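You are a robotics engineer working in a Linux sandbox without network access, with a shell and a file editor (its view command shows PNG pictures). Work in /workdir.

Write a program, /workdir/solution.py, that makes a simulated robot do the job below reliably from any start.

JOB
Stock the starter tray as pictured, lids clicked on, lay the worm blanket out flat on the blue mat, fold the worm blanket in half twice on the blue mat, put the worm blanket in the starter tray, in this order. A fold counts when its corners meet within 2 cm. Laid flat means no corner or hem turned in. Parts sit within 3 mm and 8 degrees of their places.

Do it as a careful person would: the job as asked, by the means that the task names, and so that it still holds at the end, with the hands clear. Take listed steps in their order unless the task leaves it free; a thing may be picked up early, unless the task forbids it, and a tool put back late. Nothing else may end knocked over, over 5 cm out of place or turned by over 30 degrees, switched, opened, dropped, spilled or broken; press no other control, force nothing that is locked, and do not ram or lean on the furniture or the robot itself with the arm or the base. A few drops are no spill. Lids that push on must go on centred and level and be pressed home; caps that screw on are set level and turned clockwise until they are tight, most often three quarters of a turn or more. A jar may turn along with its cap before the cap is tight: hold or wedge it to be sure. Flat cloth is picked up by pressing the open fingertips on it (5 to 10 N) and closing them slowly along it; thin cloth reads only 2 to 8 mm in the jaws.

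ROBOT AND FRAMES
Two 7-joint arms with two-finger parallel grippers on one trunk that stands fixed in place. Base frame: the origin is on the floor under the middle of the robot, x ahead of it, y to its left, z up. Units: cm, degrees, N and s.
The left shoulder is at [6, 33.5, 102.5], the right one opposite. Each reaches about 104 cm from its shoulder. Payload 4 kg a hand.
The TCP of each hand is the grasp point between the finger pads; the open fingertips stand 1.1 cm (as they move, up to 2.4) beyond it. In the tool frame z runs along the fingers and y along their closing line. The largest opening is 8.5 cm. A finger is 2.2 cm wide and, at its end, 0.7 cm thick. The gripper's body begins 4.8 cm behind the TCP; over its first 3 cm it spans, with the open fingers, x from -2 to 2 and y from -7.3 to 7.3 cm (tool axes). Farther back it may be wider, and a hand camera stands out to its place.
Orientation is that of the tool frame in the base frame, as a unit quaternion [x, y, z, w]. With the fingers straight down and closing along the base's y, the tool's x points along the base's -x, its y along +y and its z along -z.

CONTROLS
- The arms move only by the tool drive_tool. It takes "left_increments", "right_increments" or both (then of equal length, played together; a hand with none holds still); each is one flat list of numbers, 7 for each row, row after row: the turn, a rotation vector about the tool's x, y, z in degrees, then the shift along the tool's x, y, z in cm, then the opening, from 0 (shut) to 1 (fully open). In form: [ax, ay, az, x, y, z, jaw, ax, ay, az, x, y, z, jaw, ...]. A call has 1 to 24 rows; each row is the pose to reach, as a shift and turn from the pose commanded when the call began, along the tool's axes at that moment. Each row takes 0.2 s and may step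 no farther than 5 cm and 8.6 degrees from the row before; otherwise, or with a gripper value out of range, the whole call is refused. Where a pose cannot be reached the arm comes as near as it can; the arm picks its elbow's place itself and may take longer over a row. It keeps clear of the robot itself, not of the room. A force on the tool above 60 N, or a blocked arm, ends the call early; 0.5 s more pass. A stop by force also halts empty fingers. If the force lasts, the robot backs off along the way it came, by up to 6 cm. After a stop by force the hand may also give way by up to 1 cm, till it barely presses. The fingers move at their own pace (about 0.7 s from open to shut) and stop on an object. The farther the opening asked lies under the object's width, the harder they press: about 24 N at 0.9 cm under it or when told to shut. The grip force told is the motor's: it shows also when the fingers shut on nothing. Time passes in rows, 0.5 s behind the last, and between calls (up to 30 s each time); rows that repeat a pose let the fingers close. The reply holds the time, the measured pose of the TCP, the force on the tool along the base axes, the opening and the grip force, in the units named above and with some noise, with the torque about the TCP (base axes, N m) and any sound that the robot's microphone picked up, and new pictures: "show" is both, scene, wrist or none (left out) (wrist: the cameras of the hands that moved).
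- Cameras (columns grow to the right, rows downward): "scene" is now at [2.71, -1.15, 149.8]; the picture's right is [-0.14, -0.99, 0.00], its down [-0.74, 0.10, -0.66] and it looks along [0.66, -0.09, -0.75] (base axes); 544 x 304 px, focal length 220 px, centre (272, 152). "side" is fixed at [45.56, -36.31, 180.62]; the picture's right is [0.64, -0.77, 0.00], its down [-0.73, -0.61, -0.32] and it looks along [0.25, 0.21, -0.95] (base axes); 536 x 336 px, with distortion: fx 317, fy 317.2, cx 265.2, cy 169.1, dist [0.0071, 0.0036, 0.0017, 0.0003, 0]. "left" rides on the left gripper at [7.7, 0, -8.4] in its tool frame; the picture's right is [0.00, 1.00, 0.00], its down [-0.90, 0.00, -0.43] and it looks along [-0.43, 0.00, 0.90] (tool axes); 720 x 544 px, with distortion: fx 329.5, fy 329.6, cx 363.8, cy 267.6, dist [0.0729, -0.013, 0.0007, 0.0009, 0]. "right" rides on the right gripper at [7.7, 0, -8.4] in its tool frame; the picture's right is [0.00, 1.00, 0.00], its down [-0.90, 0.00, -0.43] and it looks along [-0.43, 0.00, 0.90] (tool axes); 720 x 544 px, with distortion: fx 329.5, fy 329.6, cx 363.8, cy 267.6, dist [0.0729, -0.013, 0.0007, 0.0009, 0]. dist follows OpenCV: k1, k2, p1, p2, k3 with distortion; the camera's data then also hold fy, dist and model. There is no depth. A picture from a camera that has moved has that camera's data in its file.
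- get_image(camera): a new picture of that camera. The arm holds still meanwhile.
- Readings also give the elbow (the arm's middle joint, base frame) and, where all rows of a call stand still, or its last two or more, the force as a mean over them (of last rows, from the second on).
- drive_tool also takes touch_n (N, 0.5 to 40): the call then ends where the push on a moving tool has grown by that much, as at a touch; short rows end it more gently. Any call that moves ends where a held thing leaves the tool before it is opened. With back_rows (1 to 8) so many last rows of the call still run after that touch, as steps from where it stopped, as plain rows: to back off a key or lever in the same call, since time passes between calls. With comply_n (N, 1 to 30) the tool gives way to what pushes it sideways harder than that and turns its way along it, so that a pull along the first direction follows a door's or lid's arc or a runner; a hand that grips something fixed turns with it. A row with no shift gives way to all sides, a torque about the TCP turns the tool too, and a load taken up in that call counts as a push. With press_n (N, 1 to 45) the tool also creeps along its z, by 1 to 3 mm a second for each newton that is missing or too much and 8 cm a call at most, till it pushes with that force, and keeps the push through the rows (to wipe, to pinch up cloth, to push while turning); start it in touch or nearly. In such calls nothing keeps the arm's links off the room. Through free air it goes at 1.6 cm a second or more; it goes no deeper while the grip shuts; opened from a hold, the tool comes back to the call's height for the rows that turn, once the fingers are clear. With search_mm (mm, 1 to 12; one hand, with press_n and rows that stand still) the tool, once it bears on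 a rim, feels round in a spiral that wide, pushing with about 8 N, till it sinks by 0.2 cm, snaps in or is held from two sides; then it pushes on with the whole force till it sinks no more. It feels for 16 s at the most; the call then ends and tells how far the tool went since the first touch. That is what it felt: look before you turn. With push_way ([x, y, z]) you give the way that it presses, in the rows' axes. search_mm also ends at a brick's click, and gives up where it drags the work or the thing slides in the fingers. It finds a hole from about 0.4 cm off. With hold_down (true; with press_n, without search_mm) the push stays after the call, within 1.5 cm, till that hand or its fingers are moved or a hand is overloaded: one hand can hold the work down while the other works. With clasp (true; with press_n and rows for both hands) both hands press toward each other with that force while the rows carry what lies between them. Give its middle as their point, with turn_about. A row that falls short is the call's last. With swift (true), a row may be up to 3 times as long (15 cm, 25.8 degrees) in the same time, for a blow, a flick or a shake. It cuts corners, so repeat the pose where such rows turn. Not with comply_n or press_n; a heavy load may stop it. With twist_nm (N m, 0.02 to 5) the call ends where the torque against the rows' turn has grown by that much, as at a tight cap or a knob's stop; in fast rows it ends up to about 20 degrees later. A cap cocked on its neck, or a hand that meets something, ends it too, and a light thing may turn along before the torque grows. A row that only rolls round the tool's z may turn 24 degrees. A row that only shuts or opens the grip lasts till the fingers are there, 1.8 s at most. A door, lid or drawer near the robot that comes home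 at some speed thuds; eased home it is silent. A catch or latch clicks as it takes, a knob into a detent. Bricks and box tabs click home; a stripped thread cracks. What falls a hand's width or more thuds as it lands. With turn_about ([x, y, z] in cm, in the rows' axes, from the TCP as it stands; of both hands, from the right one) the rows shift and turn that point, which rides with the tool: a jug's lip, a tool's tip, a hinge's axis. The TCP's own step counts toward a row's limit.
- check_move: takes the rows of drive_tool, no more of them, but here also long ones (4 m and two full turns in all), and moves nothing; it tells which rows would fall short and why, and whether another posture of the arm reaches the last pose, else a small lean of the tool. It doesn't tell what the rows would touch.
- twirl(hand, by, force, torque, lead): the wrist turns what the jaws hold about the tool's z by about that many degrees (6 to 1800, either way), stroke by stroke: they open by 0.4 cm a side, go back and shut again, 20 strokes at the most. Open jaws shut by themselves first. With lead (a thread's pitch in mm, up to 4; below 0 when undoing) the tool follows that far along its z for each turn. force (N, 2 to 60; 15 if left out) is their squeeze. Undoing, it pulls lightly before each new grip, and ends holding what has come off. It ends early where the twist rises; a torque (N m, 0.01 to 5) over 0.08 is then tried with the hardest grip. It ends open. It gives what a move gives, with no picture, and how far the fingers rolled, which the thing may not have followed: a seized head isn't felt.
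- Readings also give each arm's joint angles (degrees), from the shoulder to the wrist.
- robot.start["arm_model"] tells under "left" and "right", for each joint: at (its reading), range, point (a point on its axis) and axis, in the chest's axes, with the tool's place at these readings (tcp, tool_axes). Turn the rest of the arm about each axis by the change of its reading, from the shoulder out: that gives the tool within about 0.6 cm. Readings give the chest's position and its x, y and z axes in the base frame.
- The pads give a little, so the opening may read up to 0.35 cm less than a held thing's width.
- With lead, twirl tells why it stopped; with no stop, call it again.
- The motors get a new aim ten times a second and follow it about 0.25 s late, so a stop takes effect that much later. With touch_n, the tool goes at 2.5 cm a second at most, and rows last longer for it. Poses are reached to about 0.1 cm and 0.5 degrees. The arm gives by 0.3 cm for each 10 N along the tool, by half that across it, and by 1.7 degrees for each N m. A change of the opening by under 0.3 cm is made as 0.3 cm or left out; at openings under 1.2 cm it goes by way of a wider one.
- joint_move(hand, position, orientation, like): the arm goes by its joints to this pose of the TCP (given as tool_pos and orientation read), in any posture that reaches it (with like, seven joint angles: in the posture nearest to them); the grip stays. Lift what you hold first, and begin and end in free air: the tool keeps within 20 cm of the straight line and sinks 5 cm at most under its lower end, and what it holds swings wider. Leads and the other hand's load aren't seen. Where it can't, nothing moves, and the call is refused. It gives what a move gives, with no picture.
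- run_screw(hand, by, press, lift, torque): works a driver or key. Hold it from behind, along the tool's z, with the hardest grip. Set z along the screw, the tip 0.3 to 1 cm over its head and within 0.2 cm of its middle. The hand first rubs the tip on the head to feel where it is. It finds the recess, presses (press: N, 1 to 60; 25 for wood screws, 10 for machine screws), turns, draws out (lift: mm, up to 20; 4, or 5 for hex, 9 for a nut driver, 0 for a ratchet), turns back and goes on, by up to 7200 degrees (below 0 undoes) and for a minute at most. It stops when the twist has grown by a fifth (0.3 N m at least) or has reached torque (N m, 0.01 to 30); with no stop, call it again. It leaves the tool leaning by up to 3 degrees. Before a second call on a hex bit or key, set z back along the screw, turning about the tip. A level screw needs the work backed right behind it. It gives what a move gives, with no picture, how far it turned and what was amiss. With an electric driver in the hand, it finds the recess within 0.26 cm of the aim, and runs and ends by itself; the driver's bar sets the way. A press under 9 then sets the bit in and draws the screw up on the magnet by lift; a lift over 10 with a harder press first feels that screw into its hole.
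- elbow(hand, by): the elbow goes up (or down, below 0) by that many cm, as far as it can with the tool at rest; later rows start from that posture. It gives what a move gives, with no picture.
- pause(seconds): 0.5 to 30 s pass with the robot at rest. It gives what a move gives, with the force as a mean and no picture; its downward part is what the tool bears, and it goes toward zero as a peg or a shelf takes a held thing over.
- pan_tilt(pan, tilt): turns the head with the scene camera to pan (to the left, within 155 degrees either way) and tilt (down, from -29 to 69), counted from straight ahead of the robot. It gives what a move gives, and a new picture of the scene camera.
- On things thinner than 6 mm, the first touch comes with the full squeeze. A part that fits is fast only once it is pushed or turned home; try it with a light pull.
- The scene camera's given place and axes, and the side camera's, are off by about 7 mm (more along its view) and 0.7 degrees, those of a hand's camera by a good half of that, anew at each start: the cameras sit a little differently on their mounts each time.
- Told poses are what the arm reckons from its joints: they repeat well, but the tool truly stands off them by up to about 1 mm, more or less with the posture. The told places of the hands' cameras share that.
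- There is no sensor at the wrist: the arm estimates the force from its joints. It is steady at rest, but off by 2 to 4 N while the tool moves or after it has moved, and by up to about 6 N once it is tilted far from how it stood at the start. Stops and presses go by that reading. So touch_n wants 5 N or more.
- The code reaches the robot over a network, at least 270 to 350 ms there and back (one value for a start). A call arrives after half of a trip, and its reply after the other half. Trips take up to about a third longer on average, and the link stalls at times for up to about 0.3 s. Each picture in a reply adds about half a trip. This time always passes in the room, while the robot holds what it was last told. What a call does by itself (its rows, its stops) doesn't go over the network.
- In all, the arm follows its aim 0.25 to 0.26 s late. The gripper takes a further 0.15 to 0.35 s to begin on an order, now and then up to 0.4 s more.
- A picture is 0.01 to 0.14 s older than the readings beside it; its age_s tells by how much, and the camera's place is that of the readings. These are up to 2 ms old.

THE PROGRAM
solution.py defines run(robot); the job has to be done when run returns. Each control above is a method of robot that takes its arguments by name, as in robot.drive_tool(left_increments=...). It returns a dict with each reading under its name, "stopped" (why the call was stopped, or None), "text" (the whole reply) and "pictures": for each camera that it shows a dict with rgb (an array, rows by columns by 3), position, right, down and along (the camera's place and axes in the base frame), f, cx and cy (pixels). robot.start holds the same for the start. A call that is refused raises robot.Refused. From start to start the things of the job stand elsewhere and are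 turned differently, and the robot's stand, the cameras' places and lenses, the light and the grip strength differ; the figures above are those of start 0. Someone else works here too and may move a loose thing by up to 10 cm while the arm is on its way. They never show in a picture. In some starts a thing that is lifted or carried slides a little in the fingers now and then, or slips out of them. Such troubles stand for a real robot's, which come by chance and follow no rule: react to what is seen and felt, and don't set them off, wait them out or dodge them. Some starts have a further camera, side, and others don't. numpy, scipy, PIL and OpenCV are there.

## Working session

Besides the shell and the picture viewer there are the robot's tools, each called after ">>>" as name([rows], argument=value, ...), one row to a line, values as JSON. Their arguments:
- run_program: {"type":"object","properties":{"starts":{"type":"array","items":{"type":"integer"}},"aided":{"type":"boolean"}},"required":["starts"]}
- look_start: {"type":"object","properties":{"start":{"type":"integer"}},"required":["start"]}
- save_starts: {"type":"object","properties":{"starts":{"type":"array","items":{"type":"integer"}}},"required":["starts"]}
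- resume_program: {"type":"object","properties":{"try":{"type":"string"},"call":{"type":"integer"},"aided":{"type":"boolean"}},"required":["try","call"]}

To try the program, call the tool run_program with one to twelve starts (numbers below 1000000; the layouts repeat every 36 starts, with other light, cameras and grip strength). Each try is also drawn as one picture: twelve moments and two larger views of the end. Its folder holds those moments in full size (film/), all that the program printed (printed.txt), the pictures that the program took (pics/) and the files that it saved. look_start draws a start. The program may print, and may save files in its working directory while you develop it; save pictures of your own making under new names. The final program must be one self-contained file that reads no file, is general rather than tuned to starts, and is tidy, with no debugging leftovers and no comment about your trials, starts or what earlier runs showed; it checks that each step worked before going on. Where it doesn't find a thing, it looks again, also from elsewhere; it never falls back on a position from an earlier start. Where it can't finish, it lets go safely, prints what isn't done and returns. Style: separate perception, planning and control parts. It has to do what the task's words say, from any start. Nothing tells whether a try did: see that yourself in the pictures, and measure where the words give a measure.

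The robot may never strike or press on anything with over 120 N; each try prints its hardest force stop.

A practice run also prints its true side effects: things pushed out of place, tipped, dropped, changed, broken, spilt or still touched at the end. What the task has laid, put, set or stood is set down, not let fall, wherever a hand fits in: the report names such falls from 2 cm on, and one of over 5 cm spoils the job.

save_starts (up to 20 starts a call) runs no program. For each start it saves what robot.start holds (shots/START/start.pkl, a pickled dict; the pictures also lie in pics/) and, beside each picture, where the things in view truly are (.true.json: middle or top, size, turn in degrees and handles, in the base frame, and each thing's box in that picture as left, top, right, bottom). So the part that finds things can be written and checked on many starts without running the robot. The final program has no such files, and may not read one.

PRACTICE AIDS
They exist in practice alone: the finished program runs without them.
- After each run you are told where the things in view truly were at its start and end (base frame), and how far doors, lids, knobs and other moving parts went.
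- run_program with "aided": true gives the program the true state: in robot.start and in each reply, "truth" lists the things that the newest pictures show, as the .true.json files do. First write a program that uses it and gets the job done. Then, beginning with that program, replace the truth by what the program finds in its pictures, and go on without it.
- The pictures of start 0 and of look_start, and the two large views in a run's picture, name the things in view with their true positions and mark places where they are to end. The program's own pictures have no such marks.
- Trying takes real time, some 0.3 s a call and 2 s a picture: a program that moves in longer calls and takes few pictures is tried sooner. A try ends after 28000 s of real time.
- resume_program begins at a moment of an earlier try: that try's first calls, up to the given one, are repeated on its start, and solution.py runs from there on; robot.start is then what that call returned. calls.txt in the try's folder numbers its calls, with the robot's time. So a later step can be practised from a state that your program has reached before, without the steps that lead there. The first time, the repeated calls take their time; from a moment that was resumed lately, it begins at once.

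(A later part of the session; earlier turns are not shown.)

```bash
cd /workdir; cat src/70_blanket.py src/90_run.py
```

```text
# ======================================================================== the job: the blanket

HOVER = 4.0             # height of the toes for a close look


class ClothHands:
    """Looking at the blanket, taking it and laying it down."""

    MAT_AREA = (45, 100, -25, 45)
    SURVEYS = {"left": (((63, 11, 109), 0, 15), ((56, 11, 116), 0, 25)),
               "right": (((62, 3, 106), 20, 20), ((56, 0, 114), 20, 28))}

    def __init__(self, arms, stocker):
        self.arms = arms
        self.stocker = stocker
        self.mat = None
        self.misses = []

    @property
    def finder(self):
        return BlanketFinder(self.mat, self.stocker.rings)

    @property
    def site(self):
        stocker = self.stocker
        return Site(self.mat, posts(stocker.rings, stocker.table) + stocker.seated_parts(), self.misses)

    def view_from(self, hand, tcp, yaw, pitch):
        self.arms.go(hand, tcp, hand_axes(yaw, pitch), FULL_OPEN)
        return self.arms.look(hand)

    def find_mat(self):
        """Find the mat with the right camera, and by its border the seat of the left one."""
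        views = {}
        for hand in reversed(HANDS):
            self.arms.rest(OTHER[hand])
            views[hand] = [self.view_from(hand, *spot) for spot in self.SURVEYS[hand]]
        for view in views["right"] + views["left"]:
            mat = find_mat(view, self.stocker.table + MAT_THICK, self.MAT_AREA)
            seated = mat and seat_on_mat(mat, views["right"], views["left"])
            if seated:
                self.mat, self.arms.mount["left"] = seated
                return
        raise Trouble("the blue mat was not found")

    def survey(self):
        """The outline on the mat, or None."""
        self.arms.rest("right")
        for spot in self.SURVEYS["left"]:
            outline = self.finder.outline(self.view_from("left", *spot))
            if outline:
                return outline
        return None

    def survey_bay(self):
        """The outline in the tray, or None. The hand stays before the tray, so as not to shade it."""
        self.arms.rest("left")
        middle, along, inward = tray_frame(self.stocker.rings)
        before = xyz(middle + 16 * inward - 16 * along, self.mat.z + 26)
        return self.finder.packet(self.view_from("right", before, 0, 33))

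    def approach(self, pinches):
        return {hand: [pinch.pose(self.mat.z + up) for up in (14, HOVER)] for hand, pinch in pinches.items()}

    def aim(self, pinches):
        """Hover over the places and correct each by a close look."""
        arms = self.arms
        arms.move(self.approach(pinches))
        for hand, pinch in pinches.items():
            if dist(arms.tcp(hand), pinch.pose(self.mat.z + HOVER)[0]) > 2:
                self.missed(pinch, "a place on the blanket is out of reach")
            if pinch.kind != "middle":
                sideways = [np.sign(pinch.aside) * square(pinch.inward)] * (pinch.kind == "corner")
                find = {"tip": self.finder.tip, "edge": self.finder.edge, "corner": self.finder.corner}[pinch.kind]
                place = find(arms.look(hand, close=True), pinch.place, pinch.inward, *sideways)
                if place is None:
                    self.missed(pinch, "the blanket is not where it was seen")
                pinch.place = place

    def missed(self, pinch, why):
        self.misses.append(pinch.place)
        raise Trouble(why)

    def touch_down(self, pinches):
        self.arms.move({hand: [pinch.pose(self.mat.z + up) for up in (2.5, 0.7)] for hand, pinch in pinches.items()},
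                       step=1.2, touch_n=10)
        self.arms.press_down(pinches, max(pinch.force for pinch in pinches.values()), 8)

    def close_on(self, pinches):
        """Close the fingers, which stand on the blanket, and lift it a little."""
        shifts = {hand: pinch.shift * pinch.inward for hand, pinch in pinches.items()}
        force = max(pinch.force for pinch in pinches.values())
        attempt(lambda: self.arms.slide(shifts, force, jaw=0, least_rows=8, hold=3), 2)
        self.arms.rise(pinches, 0.9, hold=3)
        for hand, pinch in pinches.items():
            if not pinch.catch[0] < self.arms.width(hand) < pinch.catch[1]:
                self.unpinch(pinches)
                self.missed(pinch, "the fingers did not catch the blanket as they should")
        self.misses.clear()

    def take(self, pinches):
        self.aim(pinches)
        self.touch_down(pinches)
        self.close_on(pinches)

    def holds(self, hand):
        return self.arms.jaw[hand] < 1 and self.arms.width(hand) > CAUGHT

    def check_held(self, hands):
        if not all(self.holds(hand) for hand in hands):
            raise Trouble("the blanket slipped out of the fingers")

    def let_go(self, hands, away=(0, 0)):
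        self.arms.shift({hand: xyz(away, 0.6) for hand in hands}, jaw=3.4, least_rows=5, hold=1)
        self.arms.rise(hands, 11, step=2.5)

    def unpinch(self, hands):
        """Open the fingers while they press on the blanket, which draws out the ridge between them."""
        self.arms.press_down(hands, PRESS - 1, 7)
        self.arms.press_down(hands, PRESS - 2, 8, jaw=4.6)
        self.arms.rise(hands, 11, step=2.5)

    def stroke(self, strokes):
        arms = self.arms
        arms.rest(*(hand for hand in HANDS if hand not in strokes))
        arms.move({hand: [toe_pose(hand, xyz(stroke.place, self.mat.z + up), radial(hand, stroke.place), 15, 0)
                          for up in (13, 3.2, 1.5)] for hand, stroke in strokes.items()}, hold=1)
        arms.press_down(strokes, PRESS - 1, 8)
        arms.slide({hand: stroke.shift for hand, stroke in strokes.items()}, PRESS - 2, step=0.45, hold=1)
        arms.move({hand: [(arms.tcp(hand) + up * UP, None, None) for up in (1.5, 11)] for hand in strokes}, step=3)

    def nearer_hand(self, place):
        return "left" if self.mat.local(place)[1] > -4 else "right"

    def held_bar(self):
        return Bar.between({hand: self.arms.toe(hand) for hand in HANDS})

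    def held_yaws(self):
        return {hand: self.arms.yaw(hand) - self.held_bar().angle for hand in HANDS}

    def tauten(self, middle, longest, pitches=(LEAN, LEAN)):
        """Lift the blanket to middle and move the hands apart till it is taut between them."""
        held, yaws = self.held_bar(), self.held_yaws()
        slack = Bar(middle, self.mat.angle + 90, min(held.span, longest - 3))
        self.arms.move(bar_paths([held, slack], yaws, pitches), step=3, hold=2)
        apart = {hand: xyz(SIDE[hand] * way(slack.angle), 0) for hand in HANDS}
        if self.arms.shift({hand: (longest - slack.span) / 2 * apart[hand] for hand in HANDS}, step=0.35, touch_n=6):
            self.arms.shift({hand: -0.3 * apart[hand] for hand in HANDS})
        self.check_held(HANDS)

    def lay(self, laying):
        yaws = self.held_yaws()
        lifting = [self.held_bar()] + laying.lifting + laying.lowering[:1]
        self.arms.move(bar_paths(lifting, yaws, laying.pitches), step=1.35 * laying.step, hold=4)
        self.check_held(HANDS)
        self.arms.move(bar_paths(laying.lowering, yaws, laying.pitches), step=laying.step)

    def bring_low(self, hands):
        """Bring what hangs in these hands down over the mat, each hand on its own side."""
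        arms, z = self.arms, self.mat.z
        places = {hand: self.mat.at(-8, 10 * SIDE[hand] - 1) for hand in hands}
        high = max(z + 10, *(arms.toe(hand)[2] for hand in hands))
        arms.move({hand: [toe_pose(hand, xyz(place, up), -SIDE[hand] * 45, 25) for up in (high, z + 2.5)]
                   for hand, place in places.items()}, step=3.5)

    def back_off(self):
        """After trouble: lay down what still hangs in the fingers, and take the hands away."""
        arms = self.arms
        for hand in HANDS:
            if not self.holds(hand) or arms.toe(hand)[2] < self.mat.z + 4:
                arms.grip([hand], max(arms.jaw[hand], 3.8), least_rows=3)
        holding = [hand for hand in HANDS if self.holds(hand)]
        for hand in HANDS:
            if hand not in holding:
                arms.go(hand, xyz(arms.tcp(hand), max(arms.tcp(hand)[2], self.mat.z + 15)), step=3)
                arms.rest(hand)
        if holding:
            self.bring_low(holding)
            self.let_go(holding)
            arms.rest(*holding)


class Folder(ClothHands):
    """Lays the blanket out, folds it and packs it."""

    STEPS = ("laying the blanket out flat", "the first fold", "the second fold", "putting the blanket in the tray")

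    def __init__(self, arms, stocker):
        super().__init__(arms, stocker)
        self.done = 0           # steps that hold so far
        self.openings = 0       # in all
        self.clings = False     # the layers have not come apart of late
        self.doubled = False    # the blanket lies as an opening has left it
        self.spreads = 0        # since the last opening
        self.effort = 0         # smoothing strokes since then
        self.body = 0           # as the blanket was last spread
        self.strokes = 0        # since then
        self.unrollings = 0     # among them
        self.wipes = []         # the present series, as (pair of corners, cover before)
        self.sheet = None       # as last seen

    # ---- laying out

    def show_tail(self, hand):
        """Let the blanket hang from one hand and trail over the mat.

        Returns its lowest point, and about how far that is from the fingers along the cloth.
        """
        arms, free = self.arms, OTHER[hand]
        for height in (28, 14):
            arms.rest(free)
            lifting, drawing = plan_strip(hand, self.mat, height)
            arms.move({hand: [(arms.tcp(hand) + 12 * UP, None, None)] + lifting}, step=4, hold=2)
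            self.check_held([hand])
            arms.move(drawing, step=2.5)
            strip = self.finder.outline(arms.look(free))
            if strip:
                tail = strip.outermost(self.mat.angle + 90 * SIDE[free])
                trail = SIDE[hand] * (arms.toe(hand)[1] - tail.place[1])
                if trail > 14:
                    return tail, height + trail - 7
        raise Trouble("the blanket's lowest point was not found")

    def take_tail(self, hand):
        """Take the lowest point of what hangs from the other hand. Returns how far the two holds are apart."""
        for _ in range(2):
            tail, length = self.show_tail(OTHER[hand])
            pinch = plan_tail_pinch(hand, tail, self.site)
            if pinch is None:
                break
            try:
                self.take({hand: pinch})
                return length
            except Trouble:
                self.let_go([hand])
        raise Trouble("the blanket's lowest point could not be taken")

    def take_diagonal(self, hand):
        """Pass the blanket from hand to hand by its lowest point, till it is taut between opposite corners."""
        for needed in (39.3, 39.3, 38.5, 37):
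            if self.take_tail(OTHER[hand]) > needed - 2:
                self.tauten(xyz(self.mat.at(-6, -3), self.mat.z + 22), 40.5)
                if self.held_bar().span > needed:
                    return
            self.bring_low(HANDS)
            self.let_go([hand])
            hand = OTHER[hand]
        raise Trouble("two opposite corners were not found")

    def open_up(self, pinch):
        """Hang the blanket by its diagonal and lay it down doubled, which shows the other two corners."""
        if pinch is None:
            raise Trouble("the blanket lies where the fingers cannot take it")
        self.arms.rest(OTHER[pinch.hand])
        self.take({pinch.hand: pinch})
        self.openings += 1
        self.clings, self.doubled, self.spreads, self.effort, self.body = True, False, 0, 0, 0
        self.take_diagonal(pinch.hand)
        self.lay(plan_doubling(self.mat, self.held_bar()))
        self.let_go(HANDS)
        self.clings, self.doubled = False, True

    def spread(self, pinches, body):
        """Lift the blanket by a long hem and lay it out."""
        self.spreads += 1
        self.take(pinches)
        self.doubled, self.body, self.strokes, self.unrollings, self.wipes = False, body, 0, 0, []
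        pitches = [pinches[hand].pitch for hand in HANDS]
        self.tauten(xyz(self.mat.at(-2, -1), self.mat.z + 18), LONG - 1.5, pitches)
        self.lay(plan_spreading(self.mat, self.held_bar(), body, pitches))
        self.unpinch(HANDS)

    def smooth(self, sheet, tolerance):
        """Wipe the slack out of the blanket while that helps; then mend what is turned in."""
        cover, true = sheet.outline.cover, sheet.slack(FLAT) < tolerance
        place, dent = sheet.notch(sheet.lines if true else sheet.whole_lines())
        stalled = len(self.wipes) > 1 and cover < min(self.wipes[-1][1] + 0.025, 0.99)
        self.strokes, self.effort = self.strokes + 1, self.effort + 1
        if self.wipes and (true or stalled) and np.linalg.norm(dent) > 0.8 * tolerance:
            over = self.unrollings % 2 == 0 and sheet.outline.shadowed(place)
            self.wipes, self.unrollings = [], self.unrollings + 1
            strokes = {self.nearer_hand(place): plan_unrolling(sheet.outline, place, dent, over)}
        else:
            pair, strokes = plan_wipe(sheet, self.mat, self.wipes[-1][0] if self.wipes else None)
            self.wipes.append((pair, cover))
        self.stroke(strokes)

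    def worth_smoothing(self, outline, misfit):
        """Strokes do for all but large faults, though a second spreading from a whole hem is quicker."""
        if self.strokes:
            return self.strokes < 13 and misfit < 12
        return misfit < (3.5 if self.spreads < 2 and outline.has_whole_hem() else 7.5)

    def on_mat(self, sheet):
        return abs(sheet.angle) < 15 and self.mat.margin(sheet.places).min() > 0

    def choose_hem(self, outline):
        """The best way to take a long hem that the arms can reach, or None."""
        hems = outline.outer_hems() if outline.cover > np.interp(self.spreads, (1, 4, 6), (0.6, 0.8, 0.97)) else []
        if self.doubled and self.spreads < 2 and not hems:
            hems = outline.upper_hems()
        plans = plan_hems(hems, outline, self.site, self.body)[:3]
        return next((plan for plan in plans if self.arms.can_move(self.approach(plan[0]))), None)

    def lay_flat(self):
        """Open the blanket up, spread it and smooth it, each as often as it takes."""
        while self.openings < 12:
            outline = self.survey()
            if outline is None:
                self.open_up(self.pinch_in_tray())
                continue
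            sheet, tolerance = Sheet(outline), np.interp(self.effort, (6, 24), (0.75, 1.4))
            self.sheet, misfit = sheet, sheet.misfit(FLAT)
            if misfit < tolerance and outline.cover > 1 - 0.03 * tolerance and self.on_mat(sheet):
                return
            if self.body and self.worth_smoothing(outline, misfit):
                self.smooth(sheet, tolerance)
                continue
            hem = self.choose_hem(outline) if self.spreads < 8 else None
            if hem:
                self.spread(*hem)
            elif min(sheet.misfit(HALVED), sheet.misfit(QUARTERED)) < 3.5 and not self.doubled:
                self.open_up(plan_unfolding_pinch("left", sheet, self.site))
            else:
                self.open_up(plan_first_pinch(outline, self.site, not self.clings and self.openings % 3 < 2))
        raise Trouble("the blanket would not lie flat")

    def pinch_in_tray(self):
        outline = self.survey_bay()
        if outline is None:
            raise Trouble("the blanket was not found")
        return plan_unfolding_pinch("right", Sheet(outline), self.site)

    # ---- folding and packing

    def expect(self, outline, size, slack):
        """The blanket as the steps so far should have left it; otherwise they have to be done again."""
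        if outline is None or Sheet(outline).misfit(size) > slack:
            self.begin_anew("the blanket does not lie as it should")
        return Sheet(outline)

    def begin_anew(self, why):
        self.done, self.clings = 0, True
        raise Trouble(why)

    def dressed_half(self):
        """Draw the upper layer of the first fold onto the lower one till their corners meet. Returns the sheet."""
        for enough in (2.1, 1.9, 2.1, 2.4, 2.7):
            sheet = self.expect(self.survey(), HALVED, 4)
            gap, stroke = plan_dressing(sheet)
            if gap + sheet.misfit(HALVED) < enough:
                return self.expect(sheet.outline, HALVED, 1.6)
            self.stroke({self.nearer_hand(stroke.place): stroke})
        self.begin_anew("the corners of the first fold would not meet")

    def fold_across(self):
        """Lift the blanket by its middle line, so that the halves hang together, and lay it down."""
        try:
            self.arms.go("left", xyz(self.mat.at(0.5, 4.5), self.mat.z + 28), hand_axes(0, 28))
            self.take(plan_first_fold(self.sheet))
            laying = plan_first_laying(self.mat, self.held_bar())
            self.lay(laying)
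        except Trouble as trouble:
            self.strokes, self.wipes = 0, []
            self.begin_anew(trouble)
        self.let_go(HANDS, -1.2 * laying.back)

    def take_both_hems(self, pinch):
        """Draw the upper hem back, rock the fingertips onto the lower layer and pinch that; it bears the upper."""
        arms, hand = self.arms, pinch.hand
        self.aim({hand: pinch})
        self.touch_down({hand: pinch})
        if pinch.depth < 0:
            self.bare_lower_hem(pinch)
        self.close_on({hand: pinch})
        arms.rise([hand], 1.3, hold=1)
        if self.finder.breadth(arms.look(hand, close=True), pinch.place, pinch.inward) > SHORT - 0.5:
            arms.rise([hand], -1.8)
            self.unpinch([hand])
            raise Trouble("the lower layer was not caught")

    def bare_lower_hem(self, pinch):
        arms, hand = self.arms, pinch.hand
        arms.slide({hand: 1.7 * pinch.inward}, PRESS - 2, step=0.35)
        lower = self.finder.edge(arms.look(hand, close=True), pinch.place + pinch.inward, pinch.inward)
        footing = 1.0 if lower is None else (arms.toe(hand)[:2] - lower) @ pinch.inward
        if footing < 0.6:
            arms.slide({hand: min(0.9 - footing, 1.4) * pinch.inward}, PRESS - 2, step=0.35)
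        toe = arms.toe(hand) + 2 * TOE[0] * -arms.axes(hand)[2, 0] * UP
        arms.move({hand: [toe_pose(hand, toe, pinch.yaw, pitch) for pitch in (0, 12, 24)]}, least_rows=3,
                  press_n=PRESS, push_way=(arms.axes(hand).T @ -UP).tolist())

    def fold_again(self):
        """The same for the folded blanket, the other way across."""
        pinches = plan_second_fold(self.dressed_half())
        self.take_both_hems(pinches["left"])
        self.take({"right": pinches["right"]})
        laying = plan_second_laying(self.mat, self.held_bar())
        self.lay(laying)
        self.let_go(HANDS, -1.2 * laying.back)

    def pack(self):
        self.arms.rest("left")
        self.stocker.follow_tray()
        self.take(plan_packet_pinches(self.expect(self.survey(), QUARTERED, 1.65)))
        laying = plan_packing(self.stocker.rings, self.held_bar())
        self.lay(laying)
        self.let_go(HANDS, -0.8 * laying.back)
        self.expect(self.survey_bay(), QUARTERED, 2.0)

    def work(self):
        def remaining_steps():
            for step in (self.lay_flat, self.fold_across, self.fold_again, self.pack)[self.done:]:
                step()
                self.done += 1

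        attempt(self.find_mat, 2)
        attempt(remaining_steps, 24, lambda: attempt(self.back_off, 3))

# ======================================================================== the whole job


def run(robot):
    arms = Arms(robot)
    stocker = Stocker(arms)
    folder = Folder(arms, stocker)
    try:
        for hand in HANDS:
            arms.unwind(hand)
        stocker.stock()
        folder.work()
        arms.rest(*HANDS)
    except Trouble:
        missing = [f"the {colour} {shape.name}" for colour in KIT for shape in KIT[colour][stocker.filled[colour]:]]
        print("not done:", ", ".join(missing + list(Folder.STEPS[folder.done:])))
    else:
        print("done")
```

```bash
cd /workdir; cat src/20_parts.py src/40_plan.py
```

```text
# ======================================================================== perception: round parts

ANGLES = np.linspace(0, 2 * np.pi, 48, endpoint=False)
CIRCLE = np.stack([np.cos(ANGLES), np.sin(ANGLES), 0 * ANGLES], axis=-1)
TANGENT = np.cross(UP, CIRCLE)


@dataclass(frozen=True)
class Shape:
    """A round thing. Radii and heights count from the middle of its foot."""
    name: str
    radius: float
    height: float
    faces: tuple    # (r0, z0, r1, z1, paint) going up the outside; paint None is the thing's own colour
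    rims: tuple     # (r, z) of edges that show from above, unless a higher one hides them
    bands: tuple    # (r, z) of edges that show on the side facing the camera


RING = Shape("ring", 2.26, 1.35, ((2.2, 1.35, 1.94, 1.35, None),), ((2.26, 1.35), (1.88, 1.35)), ())
JAR = Shape("jar", 1.8, 5.5,
            ((1.8, 0.3, 1.8, 1.4, "white"), (1.8, 1.85, 1.8, 3.5, None), (1.8, 3.9, 1.8, 4.5, "white"),
             (1.55, 4.7, 1.55, 5.4, "white"), (1.4, 5.5, 0.3, 5.5, "white")),
            ((1.42, 5.47), (1.78, 4.52)), ((1.8, 1.68), (1.8, 3.68)))
BOTTLE = Shape("bottle", 1.8, 8.5,
               ((1.8, 1.9, 1.8, 3.6, None), (1.8, 4.1, 1.8, 5.9, "brown"), (1.7, 6.2, 1.0, 7.2, "brown")),
               ((0.75, 8.5), (1.8, 6.0)), ((1.81, 1.75), (1.81, 3.85)))
LID = Shape("lid", 1.95, 1.4, ((1.95, 0.3, 1.95, 1.3, None), (1.8, 1.35, 0.3, 1.35, None)),
            ((1.92, 1.33),), ((1.95, 0.05),))
CAP = Shape("cap", 1.25, 1.6, ((1.25, 0.3, 1.25, 1.5, None), (1.1, 1.55, 0.2, 1.55, None)),
            ((1.22, 1.52),), ((1.25, 0.05),))

# Each ring takes the container of its own colour, and that takes its matching lid.
KIT = {"green": (JAR, LID), "blue": (JAR, LID), "red": (JAR, LID), "yellow": (BOTTLE, CAP)}
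LID_DEPTH = 0.9         # by which a lid that is home overlaps its container
TRAY_FLOOR = 0.35       # above the table
TRAY_WALL = 3.0
RING_PITCH = 5.1


def outline(view, shape, feet, axes=np.eye(3), every=1):
    """Edge points of a shape standing at each of feet, their picture normals, and which of them show."""
    feet = np.asarray(feet, float)[..., None, :]
    spokes, tangents = CIRCLE[::every] @ axes.T, TANGENT[::every] @ axes.T
    points, normals, shown = [], [], []
    for r, z in shape.rims + shape.bands:
        p = feet + r * spokes + z * axes[:, 2]
        step = view.project(p + 0.05 * tangents) - view.project(p)
        sight = unit(view.place - p)
        clear = ((sight * spokes).sum(axis=-1) > 0.12) | ((r, z) in shape.rims)
        for wide, high in shape.rims:
            if high > z:
                passing = p + sight * ((high - z) / (sight @ axes[:, 2]))[..., None]
                clear &= dist(passing, feet + high * axes[:, 2]) > wide + 0.08
        points.append(p)
        normals.append(unit(step[..., ::-1] * [1, -1]))
        shown.append(clear)
    return np.concatenate(points, -2), np.concatenate(normals, -2), np.concatenate(shown, -1)


def edge_score(view, shape, feet, axes=np.eye(3), every=1):
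    """How well the picture's edges follow the shape's, from 0 to 1."""
    points, normals, shown = outline(view, shape, feet, axes, every)
    contrast = view.contrast(view.project(points), normals)
    return (contrast / (contrast + 0.06) * shown).sum(axis=-1) / shown.sum(axis=-1)


def paint_score(view, shape, colour, feet, axes=np.eye(3)):
    """How well the picture's colours agree with the shape's, from 0 to 1."""
    feet = np.asarray(feet, float)[..., None, :]
    spokes = CIRCLE[::3] @ axes.T
    sums = {}
    for r0, z0, r1, z1, paint in shape.faces:
        normal = unit((z1 - z0) * spokes + (r0 - r1) * axes[:, 2])
        for t in (0.15, 0.85):
            p = feet + (r0 + t * (r1 - r0)) * spokes + (z0 + t * (z1 - z0)) * axes[:, 2]
            weight = np.maximum((unit(view.place - p) * normal).sum(axis=-1), 0)
            like = view.sample(view.paint(paint or colour), view.project(p))
            hit, total = sums.get(paint, (0, 0))
            sums[paint] = hit + (like * weight).sum(axis=-1), total + weight.sum(axis=-1)
    return np.prod([hit / (total + 0.3) for hit, total in sums.values()], axis=0)


def match(view, shape, colour, feet, axes=np.eye(3)):
    return paint_score(view, shape, colour, feet, axes) * edge_score(view, shape, feet, axes, every=2)


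def box(centre, reach, step):
    """Grid points round centre; reach gives the half extent along each axis."""
    spans = [np.arange(-r, r + 1e-6, step) for r in reach]
    return np.asarray(centre, float) + np.array(list(product(*spans)))


def best_of(score, places):
    values = score(places)
    return places[values.argmax()], values.max()


def sweep(view, shape, colour, z, region):
    """Best match anywhere in region (x0, x1, y0, y1) for a shape with its foot at z: (foot, score)."""
    feet = xyz(grid(np.arange(*region[:2], 0.25), np.arange(*region[2:], 0.25)).reshape(-1, 2), z)
    r0, z0, r1, z1, _ = next(face for face in shape.faces if face[4] is None)
    toward = unit(xyz(view.place - feet, 0))
    probe = view.project(feet + (r0 + r1) / 2 * toward + (z0 + z1) / 2 * UP)
    feet = feet[view.sample(view.paint(colour), probe) > 0.4]
    if not len(feet):
        return None, 0.0
    values = np.concatenate([match(view, shape, colour, part) for part in np.array_split(feet, len(feet) // 3000 + 1)])
    return best_of(lambda p: match(view, shape, colour, p), box(feet[values.argmax()], (0.3, 0.3, 0), 0.1))


def edge_marks(view, shape, foot, axes=np.eye(3), span=2.2):
    """Picture edges near the shape's: (points from the foot in its axes, pixels found, normals, share found)."""
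    points, normals, shown = outline(view, shape, foot, axes)
    pixels, strength = view.edges(view.project(points[shown]), normals[shown], span)
    good = strength > 0.025
    return (points[shown][good] - foot) @ axes, pixels[good], normals[shown][good], good.mean()


def misfit(view, marks, foot, axes=np.eye(3)):
    points, pixels, normals, _ = marks
    return ((view.project(foot + points @ axes.T) - pixels) * normals).sum(axis=-1)


def pin_down(view, shape, guess, reach=1.0):
    """Exact foot of an upright shape near guess, at the same height, and the share of its edges seen."""
    foot, _ = best_of(lambda p: edge_score(view, shape, p, every=2), box(guess, (reach, reach, 0), 0.07))
    for span in (2.6, 2.0):
        marks = edge_marks(view, shape, foot, span=span)
        if marks[3] < 0.3:
            return foot, 0.0
        fit = least_squares(lambda p: misfit(view, marks, xyz(p, foot[2])), foot[:2], loss="soft_l1", f_scale=0.4)
        foot = xyz(fit.x, foot[2])
    return foot, marks[3] * np.mean(np.abs(fit.fun) < 1.0)


def sag(view, shape, foot):
    """The foot of a held part, which may have slid down between the fingers."""
    feet = foot + np.arange(-1.3, 0.25, 0.05)[:, None] * UP
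    return best_of(lambda p: edge_score(view, shape, p) - 0.02 * dist(p, foot), feet)[0]


def refit(old, seen):
    """All of old, moved as a whole onto the three or more of them that were seen again; None if they disagree."""
    for names in [tuple(seen)] * (len(seen) > 3) + list(combinations(seen, 3)):
        a, b = (np.array([places[name] for name in names]) for places in (old, seen))
        da, db = a - a.mean(axis=0), b - b.mean(axis=0)
        spin = turn(UP, np.degrees(np.arctan2(cross2(da, db).sum(), (da * db).sum())))
        if dist(da @ spin.T, db).max() < 0.4:
            return {name: b.mean(axis=0) + spin @ (place - a.mean(axis=0)) for name, place in old.items()}
    return None


def find_rings(view, z, region):
    """Feet of the four rings, by colour; None unless they stand in an even row."""
    rings = {}
    for colour in KIT:
        rings[colour], score = sweep(view, RING, colour, z, region)
        if score < 0.2:
            return None
    gaps = sorted(dist(a, b) for a, b in combinations(rings.values(), 2))
    return rings if np.allclose(gaps, RING_PITCH * np.array([1, 1, 1, 2, 2, 3]), rtol=0.1) else None


def tray_frame(rings):
    """Middle of the row of rings, the way along the row and the way from it into the big bay."""
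    feet = np.array(list(rings.values()))[:, :2]
    middle = feet.mean(axis=0)
    along = np.linalg.svd(feet - middle)[2][0]
    along = along * np.sign(along[0])
    return middle, along, square(along)


def tray_corners(rings):
    middle, along, inward = tray_frame(rings)
    return middle + np.array([(-10.75, -3.2), (10.75, -3.2), (10.75, 29.8), (-10.75, 29.8)]) @ [along, inward]


def seat_camera(views, rings):
    """From pictures of the empty rings taken from several sides: the camera's seat and the rings' feet."""
    start = np.array(list(rings.values()))
    seen = []
    for view, (i, colour) in product(views, enumerate(rings)):
        def score(p):
            return match(view, RING, colour, p)
        foot, _ = best_of(score, box(start[i], (1.8, 1.8, 0), 0.15))
        ray = unit(foot + RING.height * UP - view.place)
        foot, quality = best_of(score, np.concatenate([box(foot + k * ray, (0.12, 0.12, 0), 0.06)
                                                       for k in np.arange(-2, 2.1, 0.25)]))
        if quality > 0.35:
            seen.append((view, i, edge_marks(view, RING, foot)))
    if len({id(view) for view, _, _ in seen}) < 3:
        return None

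    def residuals(x):
        for view in views:
            view.remount(x[:6])
        feet = xyz(x[7:].reshape(-1, 2), x[6])
        return np.concatenate([misfit(view, marks, feet[i]) for view, i, marks in seen] + [2 * x[:6]])

    fit = least_squares(residuals, np.r_[np.zeros(6), start[0, 2], start[:, :2].ravel()], loss="soft_l1", f_scale=0.4)
    if np.median(np.abs(fit.fun)) > 0.45:
        return None
    return fit.x[:6], dict(zip(rings, xyz(fit.x[7:].reshape(-1, 2), fit.x[6])))

# ======================================================================== planning: the arms

SHOULDER = {"left": np.array([6, 33.5, 102.5]), "right": np.array([6, -33.5, 102.5])}
WRIST_BACK = 31.0       # from the TCP to the middle of the wrist
EASY_REACH = 70.0       # from the shoulder to the middle of the wrist
FULL_OPEN = 8.5
TIP = 2.4               # shut fingertips beyond the TCP
REST = {"left": (52, 32, 104), "right": (52, -22, 104)}
REST_JOINTS = [0, 15, 0, 95, 0, 55, 0]


def hand_axes(yaw, pitch):
    """Tool axes with the fingers down, leaning by pitch toward the heading yaw, the camera on that side."""
    return Rotation.from_euler("ZYX", [yaw, -pitch, 180], degrees=True).as_matrix()


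def tip_length(opening):
    """How far the fingertips stand beyond the TCP."""
    return np.interp(opening, [0, 2, 4, 5, 6, 7, 8.5], [2.4, 2.38, 2.2, 2.03, 1.82, 1.55, 1.1])


def radial(hand, p):
    return heading(np.asarray(p)[:2] - SHOULDER[hand][:2])


def stretch(hand, tcp, axes):
    return dist(tcp - WRIST_BACK * axes[:, 2], SHOULDER[hand])


def least_pitch(hand, tcp, yaw, at_least):
    """The most upright lean at this heading with which the hand reaches tcp easily."""
    for pitch in range(at_least, 61):
        if stretch(hand, tcp, hand_axes(yaw, pitch)) <= EASY_REACH:
            break
    return pitch


def clearance(tcp, axes, opening, obstacles):
    """Room between the fingers, with their linkage, and obstacles given as (foot, radius, height)."""
    sections = ((0, 0.7, 1.1), (1.5, 1.1, 1.1), (3, 1.5, 1.3), (4.5, 2.4, 1.4), (6, 3.2, 1.8), (7.5, 3.4, 2.0))
    hull = tcp + np.array([(x, side * y, tip_length(opening) - back)
                           for back, thick, half in sections for x in (-half, 0, half)
                           for y in (opening / 2, opening / 2 + thick) for side in (1, -1)]) @ axes.T
    return min(np.maximum(dist(hull[:, :2], p[:2]) - r, hull[:, 2] - p[2] - h).min() for p, r, h in obstacles)


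# ======================================================================== planning: the kit

@dataclass
class Grip:
    yaw: float
    pitch: float
    offset: np.ndarray      # TCP from the part's foot, for yaw 0
    opening: float

    @property
    def axes(self):
        return hand_axes(self.yaw, self.pitch)

    def tcp(self, foot):
        return foot + turn(UP, self.yaw) @ self.offset


def posts(rings, table):
    """The tray's walls as a row of thin obstacles."""
    corners = tray_corners(rings)
    return [(xyz(p, table), 0.2, TRAY_WALL)
            for a, b in zip(corners, np.roll(corners, 1, axis=0)) for p in np.linspace(a, b, 30)]


def seat_height(colour, level):
    """Height of a seated part's foot over its ring's; level 0 is the container, level 1 its lid."""
    return level * (KIT[colour][0].height - LID_DEPTH)


def plan_grip(shape, foot, ring, obstacles):
    """A grip that keeps clear of the obstacles and still reaches the ring with the part upright."""
    pitch = least_pitch("right", ring + 15 * UP, 0, 15)
    lowest = {JAR: 2.9, BOTTLE: 3.9}.get(shape, 0.3)
    tips = np.array([0.25, 0, lowest + 1.1 * np.sin(np.radians(pitch))])
    offset = tips - tip_length(2 * shape.radius) * hand_axes(0, pitch)[:, 2]
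    opening = 2 * shape.radius + 1.4

    def merit(grip):
        room = min(clearance(grip.tcp(foot), grip.axes, opening, obstacles), 1.2)
        too_far = max(stretch("right", grip.tcp(foot) + 8 * UP, grip.axes) - EASY_REACH, 0)
        return room - too_far - 0.003 * abs(grip.yaw - radial("right", foot))

    return max((Grip(yaw, pitch, offset, opening) for yaw in range(-90, 101, 5)), key=merit)


def carry_height(a, b, obstacles):
    """Height at which a foot carried from a to b passes over the obstacles."""
    path = np.linspace(a[:2], b[:2], 40)
    tops = [p[2] + h for p, r, h in obstacles if dist(path, p[:2]).min() < r + 4.0]
    return max(tops + [a[2], b[2]]) + 1.2
```

```bash
cd /workdir; cat src/50_control.py src/60_stock.py
```

```text
# ======================================================================== control

MOST_ROWS = 24          # in one call


class Trouble(Exception):
    """A step did not go as planned; it may be tried again."""


def rows_between(starts, goals, step, least_rows, most_turn=7.5):
    """Evenly spaced rows, each with a pose for every hand, from starts up to goals."""
    shifts = {hand: np.subtract(goals[hand][0], starts[hand][0]) for hand in goals}
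    spins = {hand: Rotation.from_matrix(starts[hand][1].T @ goals[hand][1]).as_rotvec(degrees=True) for hand in goals}
    count = int(np.ceil(max(least_rows, *(np.linalg.norm(shift) / step for shift in shifts.values()),
                            *(np.linalg.norm(spin) / most_turn for spin in spins.values()))))
    return [{hand: (p + t * shifts[hand], axes @ Rotation.from_rotvec(t * spins[hand], degrees=True).as_matrix(),
                    jaw + t * (goals[hand][2] - jaw)) for hand, (p, axes, jaw) in starts.items()}
            for t in np.arange(1, count + 1) / count]


class Arms:
    """Straight-line moves and pictures. A pose is (TCP, tool axes, opening in cm); None keeps a value."""

    def __init__(self, robot):
        self.robot = robot
        self.state = robot.start
        self.jaw = {hand: min(FULL_OPEN, self.width(hand)) for hand in HANDS}
        self.mount = {hand: np.zeros(6) for hand in HANDS}
        self.cast = {}
        self.snaps = 0

    def tcp(self, hand):
        return np.array(self.state[hand + "_tool_pos"], float)

    def axes(self, hand):
        return Rotation.from_quat(self.state[hand + "_orientation"]).as_matrix()

    def toe(self, hand):
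        return self.tcp(hand) + self.axes(hand) @ TOE

    def yaw(self, hand):
        return heading(self.axes(hand)[:, 1]) + 90

    def width(self, hand):
        return self.state[hand + "_gripper_width"]

    def look(self, hand, close=False):
        """A close look may show nothing white, so it takes the colour cast of the camera's first picture."""
        picture = self.robot.get_image(camera=hand)["pictures"][hand]
        view = View(picture, self.mount[hand], self.cast.get(hand) if close else None)
        self.cast.setdefault(hand, view.cast)
        return view

    def unwind(self, hand):
        """Go to the resting pose by the joints, into the posture that all other moves start from."""
        orientation = Rotation.from_matrix(hand_axes(0, 15)).as_quat()
        self.state = self.robot.joint_move(hand=hand, position=list(REST[hand]), orientation=orientation.tolist(),
                                           like=REST_JOINTS)

    def rest(self, *hands):
        away = [hand for hand in hands if dist(self.tcp(hand), REST[hand]) > 0.5 or self.jaw[hand] < FULL_OPEN]
        if away:
            self.move({hand: [(REST[hand], hand_axes(0, 15), FULL_OPEN)] for hand in away})

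    def go(self, hand, tcp=None, axes=None, jaw=None, **options):
        return self.move({hand: [(tcp, axes, jaw)]}, **options)

    def move(self, paths, step=4.5, least_rows=1, hold=0, **options):
        """Take each hand through its poses, all in step. Returns why a guarded move stopped, or None."""
        rows = [self._poses(paths)]
        for goals in zip(*paths.values()):
            goals = {hand: [old if new is None else new for old, new in zip(rows[-1][hand], goal)]
                     for hand, goal in zip(paths, goals)}
            rows += rows_between(rows[-1], goals, step, least_rows)
        rows = rows[1:] + rows[-1:] * hold
        while rows:
            rows = rows_between(self._poses(paths), rows[0], 4.9, 1, 8.4) + rows[1:]
            stopped = self._drive(rows[:MOST_ROWS], options)
            if stopped:
                return stopped
            rows = rows[MOST_ROWS:]
        return None

    def can_move(self, paths):
        """Whether the hands would reach all these poses."""
        rows = [dict(zip(paths, poses)) for poses in zip(*paths.values())]
        try:
            return "fall short" not in self.robot.check_move(**self._increments(rows))["text"]
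        except self.robot.Refused:
            return False

    def grip(self, hands, jaw, **options):
        return self.move({hand: [(None, None, jaw)] for hand in hands}, **options)

    def shift(self, shifts, jaw=None, **options):
        return self.move({hand: [(self.tcp(hand) + shift, None, jaw)] for hand, shift in shifts.items()}, **options)

    def rise(self, hands, by, **options):
        return self.shift({hand: by * UP for hand in hands}, **options)

    def slide(self, shifts, force, jaw=None, **options):
        """Push straight down with that force, whatever the lean of the hands, while they shift over the surface."""
        down = unit(sum(self.axes(hand).T @ -UP for hand in shifts))
        return self.shift({hand: xyz(shift, 0) for hand, shift in shifts.items()}, jaw,
                          press_n=force, push_way=down.tolist(), **options)

    def press_down(self, hands, force, rows, **options):
        return self.slide({hand: (0, 0) for hand in hands}, force, least_rows=rows, **options)

    def _poses(self, hands):
        return {hand: (self.tcp(hand), self.axes(hand), self.jaw[hand]) for hand in hands}

    def _increments(self, rows):
        return {hand + "_increments": [
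            float(v) for p, axes, jaw in (row[hand] for row in rows)
            for v in (*Rotation.from_matrix(self.axes(hand).T @ axes).as_rotvec(degrees=True),
                      *(self.axes(hand).T @ (p - self.tcp(hand))), np.clip(jaw / FULL_OPEN, 0, 1))]
            for hand in rows[0]}

    def _drive(self, rows, options):
        try:
            self.state = self.robot.drive_tool(**self._increments(rows), **options)
        except self.robot.Refused as refusal:
            raise Trouble(f"a move was refused: {refusal}") from refusal
        self.jaw.update({hand: pose[2] for hand, pose in rows[-1].items()})
        self.snaps += "heard: snap" in self.state["text"]
        stopped = self.state["stopped"]
        if stopped and any(word in stopped for word in ("left the tool", "passed its limit", "blocked")):
            raise Trouble(stopped.split(";")[0])
        return stopped

# ======================================================================== the job: stocking the tray

TABLE_NEAR = 74.0                   # about; the true height is measured
WORK_AREA = (49, 92, -52, 30)       # x0, x1, y0, y1 of the table top within the right hand's reach


def attempt(step, tries, recover=lambda: None):
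    """Run a step until it goes through without trouble."""
    for left in reversed(range(tries)):
        try:
            return step()
        except Trouble as trouble:
            print("trouble:", trouble)
            recover()
            if not left:
                raise


class Stocker:
    """Puts the containers in their rings and the lids on them, with the right hand."""

    TRAY_VIEWS = (((66, -28, 104), 0, 20), ((66, -40, 100), 0, 25), ((66, -10, 104), 20, 25))
    CONTAINER_VIEWS = (((68, -28, 97), 0, 0), ((65, -38, 98), -30, 0), ((64, -8, 98), 30, 8),
                       ((46, -25, 100), 0, 28), ((50, -2, 100), 30, 30), ((62, -30, 104), 0, 40))
    LID_VIEWS = (((56, -28, 100), 0, 20), ((58, -6, 102), 20, 25), ((70, -30, 102), 0, 25)) + CONTAINER_VIEWS

    def __init__(self, arms):
        self.arms = arms
        self.table = TABLE_NEAR
        self.rings = {}
        self.filled = {colour: 0 for colour in KIT}     # parts in place at each ring
        self.tried = set()

    def view_from(self, tcp, yaw, pitch, jaw=None):
        self.arms.go("right", tcp, hand_axes(yaw, pitch), jaw)
        return self.arms.look("right")

    def find_tray(self):
        """Find the rings, and by them the table's height and the seat of the right camera."""
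        for spot in self.TRAY_VIEWS:
            views = [self.view_from(*spot, FULL_OPEN)]
            rings = find_rings(views[0], self.table + TRAY_FLOOR, WORK_AREA)
            if rings is None:
                continue
            middle = np.mean(list(rings.values()), axis=0)
            for shift, yaw, pitch in (((-2, 1, 15), 0, 20), ((-5, -4, 15), 55, 20), ((-5, 5, 15), -55, 25), ((-5, 3, 19), 0, 42)):
                views.append(self.view_from(middle + shift, yaw, pitch))
            seated = seat_camera(views, rings)
            if seated:
                self.arms.mount["right"], self.rings = seated
                self.table = self.rings["red"][2] - TRAY_FLOOR
                return
        raise Trouble("the tray's rings were not found")

    def follow_tray(self):
        """Find the tray again, by its rings and by what stands in them."""
        for spot in self.TRAY_VIEWS:
            view, seen = self.view_from(*spot, FULL_OPEN), {}
            for colour, ring in self.rings.items():
                level = self.filled[colour] - 1
                shape, up = (KIT[colour][level], seat_height(colour, level)) if level >= 0 else (RING, 0)
                foot, score = sweep(view, shape, colour, ring[2] + up, np.repeat(ring[:2], 2) + [-11, 11, -11, 11])
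                if score > 0.15:
                    seen[colour] = foot - up * UP
            rings = refit(self.rings, seen)
            if rings:
                self.rings = rings
                return
        raise Trouble("the tray was not found again")

    def seated_parts(self):
        return [(ring, 2.0, KIT[colour][0].height + 0.6) for colour, ring in self.rings.items() if self.filled[colour]]

    def find_parts(self, colour, level):
        """Foot of the wanted loose part, and the other loose parts of its kind as obstacles."""
        loose = [c for c in KIT if self.filled[c] == level]
        found = {}
        for count, spot in enumerate(self.LID_VIEWS if level else self.CONTAINER_VIEWS):
            view = self.view_from(*spot, FULL_OPEN)
            for c in loose:
                foot, score = sweep(view, KIT[c][level], c, self.table, WORK_AREA)
                if score > max((0.33, 0.5)[level], found.get(c, (None, 0))[1]):
                    found[c] = foot, score
            if colour in found and (len(found) == len(loose) or count >= 3):
                others = [(found[c][0], KIT[c][level].radius, KIT[c][level].height) for c in found if c != colour]
                return found[colour][0], others
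        raise Trouble(f"the {colour} {KIT[colour][level].name} was not found")

    def take(self, colour, level):
        """Grip the part. Returns the grip, the part's foot and the obstacles about it."""
        arms, shape = self.arms, KIT[colour][level]
        foot, others = self.find_parts(colour, level)
        obstacles = others + self.seated_parts() + posts(self.rings, self.table)
        grip = plan_grip(shape, foot, self.rings[colour], obstacles)
        hover = grip.tcp(foot) + max(shape.height - grip.offset[2] + 4.0, 4.0) * UP
        arms.move({"right": [(xyz(hover, self.table + 16), grip.axes, grip.opening), (hover, None, None)]})
        foot, seen = pin_down(arms.look("right"), shape, foot)
        if seen < 0.45:
            raise Trouble(f"the {colour} {shape.name} is no longer where it was seen")
        arms.go("right", xyz(grip.tcp(foot), hover[2]))
        if arms.go("right", grip.tcp(foot), step=0.5, touch_n=8):
            if arms.tcp("right")[2] > grip.tcp(foot)[2] + 0.5:
                raise Trouble("the fingers met something on their way down")
            arms.rise(["right"], 0.5)
        arms.go("right", jaw=2 * shape.radius - 1.1, hold=2)
        self.check_held(shape)
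        held, seen = pin_down(arms.look("right"), shape, foot, 0.4)
        return grip, held if seen > 0.35 else foot, obstacles

    def holds(self, shape):
        return abs(self.arms.width("right") - 2 * shape.radius + 0.1) < 0.4

    def check_held(self, shape):
        if not self.holds(shape):
            raise Trouble(f"the {shape.name} is not in the fingers")

    def sight_seat(self, view, colour, level):
        """Foot of the empty ring, or of the container in it; the tray may have shifted."""
        shape = (RING, KIT[colour][0])[level]
        guess = self.rings[colour]
        if not level:
            guess, score = best_of(lambda p: match(view, RING, colour, p), box(guess, (2, 2, 0), 0.15))
        foot, seen = pin_down(view, shape, guess, (0.2, 1.0)[level])
        if seen < 0.45 or (not level and score < 0.3):
            return None
        self.rings = {c: ring + foot - self.rings[colour] for c, ring in self.rings.items()}
        return foot

    def bring(self, colour, level):
        """Bring one part to its place and leave it there; failing that, set it back."""
        arms, shape = self.arms, KIT[colour][level]
        grip, foot, obstacles = self.take(colour, level)
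        in_hand = arms.axes("right").T @ (foot - arms.tcp("right"))
        upright = turn(UP, -grip.yaw) @ arms.axes("right")
        seat_up, rim_up = seat_height(colour, level), (RING.height, LID_DEPTH)[level]
        seat = self.rings[colour] + seat_up * UP
        high = carry_height(foot, seat + [-4, 0, 0], obstacles + [(seat, 2.0, rim_up + 1)])
        try:
            for _ in range(4):
                arms.rise(["right"], high - (arms.tcp("right") + arms.axes("right") @ in_hand)[2], step=2.5)
                arms.go("right", xyz(self.rings[colour] + [-4, 0, 0], high) - upright @ in_hand, upright, step=2.5)
                self.check_held(shape)
                view = arms.look("right")
                base = self.sight_seat(view, colour, level)
                held = sag(view, shape, arms.tcp("right") + arms.axes("right") @ in_hand)
                in_hand = arms.axes("right").T @ (held - arms.tcp("right"))
                if base is not None and self.seat_part(base + seat_up * UP - upright @ in_hand, rim_up, level):
                    return self.let_go(shape)
            raise Trouble(f"the {colour} {shape.name} would not go home")
        except Trouble:
            if self.holds(shape):
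                self.set_back(grip, foot, high, in_hand)
            raise

    def seat_part(self, home, rim_up, level):
        """Lower the held part till the TCP is at home; a lid is also pressed on. Tells whether it got there."""
        arms, snaps = self.arms, self.arms.snaps

        def short():
            return arms.tcp("right")[2] - home[2]

        arms.move({"right": [(xyz(home, arms.tcp("right")[2]), None, None), (home + (rim_up + 0.7) * UP, None, None)]},
                  step=2.5, hold=1)
        arms.go("right", home - 0.7 * UP, step=0.4, touch_n=7)
        if short() > 0.45:
            arms.press_down(["right"], 8, 4)
        if short() > 0.55:
            arms.press_down(["right"], 10, 3, search_mm=4)
        if level and short() < 0.7:
            arms.press_down(["right"], 24, 6)
            arms.press_down(["right"], 2, 6)
        return short() < 0.55 or arms.snaps > snaps

    def let_go(self, shape):
        self.arms.go("right", jaw=2 * shape.radius + 1.0, hold=2)
        self.arms.rise(["right"], 7, step=2)

    def set_back(self, grip, foot, high, in_hand):
        """Put the held part down where it came from."""
        arms = self.arms
        down = foot - grip.axes @ in_hand
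        over = down + (high - foot[2]) * UP
        arms.move({"right": [(xyz(arms.tcp("right"), over[2]), None, None), (over, grip.axes, None),
                             (down + 1.5 * UP, None, None)]}, step=2.5)
        arms.go("right", down - 0.3 * UP, step=0.4, touch_n=6)
        arms.go("right", jaw=grip.opening, hold=2)

    def seen_in_place(self, colour, level):
        """Look from the side whether the part stands at its place."""
        shape, place = KIT[colour][level], self.rings[colour] + seat_height(colour, level) * UP
        height = max(place[2] + shape.height + 5.5, self.table + 13)
        for shift, yaw in (((-4, 9), -20), ((-12, 3), 0)):
            view = self.view_from(xyz(place[:2] + shift, height), yaw, 25, FULL_OPEN)
            foot, seen = pin_down(view, shape, place)
            if seen > 0.4 and dist(foot, place) < 0.9 and paint_score(view, shape, colour, foot) > 0.25:
                self.rings[colour] = xyz(foot, self.rings[colour][2])
                return True
        return False

    def click_lid(self, colour):
        """Push a lid that lies on its container home with the shut fingertips."""
        arms, snaps = self.arms, self.arms.snaps
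        top = self.rings[colour] + (seat_height(colour, 1) + KIT[colour][1].height) * UP
        arms.move({"right": [toe_pose("right", top + up * UP, 0, 10, 0) for up in (7, 1.2)]}, step=2.5, hold=2)
        arms.press_down(["right"], 32, 12)
        arms.press_down(["right"], 4, 6)
        proud = arms.toe("right")[2] - top[2]
        arms.rise(["right"], 6)
        if arms.snaps == snaps and proud > 0.15:
            raise Trouble(f"the {colour} lid did not click on")

    def install(self, colour, level):
        snaps, tried = self.arms.snaps, (colour, level) in self.tried
        self.tried.add((colour, level))
        if tried:
            self.follow_tray()
        if not (tried and self.seen_in_place(colour, level)):
            self.bring(colour, level)
            if not self.seen_in_place(colour, level):
                raise Trouble(f"the {colour} {KIT[colour][level].name} is not seen in its place")
        if level and self.arms.snaps == snaps:
            self.click_lid(colour)
        self.filled[colour] = level + 1

    def back_off(self):
        """After trouble: open the fingers and lift the hand clear."""
        self.arms.go("right", jaw=max(self.arms.jaw["right"], self.arms.width("right") + 1.0), hold=2)
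        self.arms.go("right", xyz(self.arms.tcp("right"), max(self.arms.tcp("right")[2], self.table + 16)), step=3)

    def stock(self):
        attempt(self.find_tray, 2, self.back_off)
        for level in (0, 1):
            for colour in sorted(KIT, key=lambda c: -self.rings[c][0]):
                attempt(lambda: self.install(colour, level), 6, self.back_off)
```

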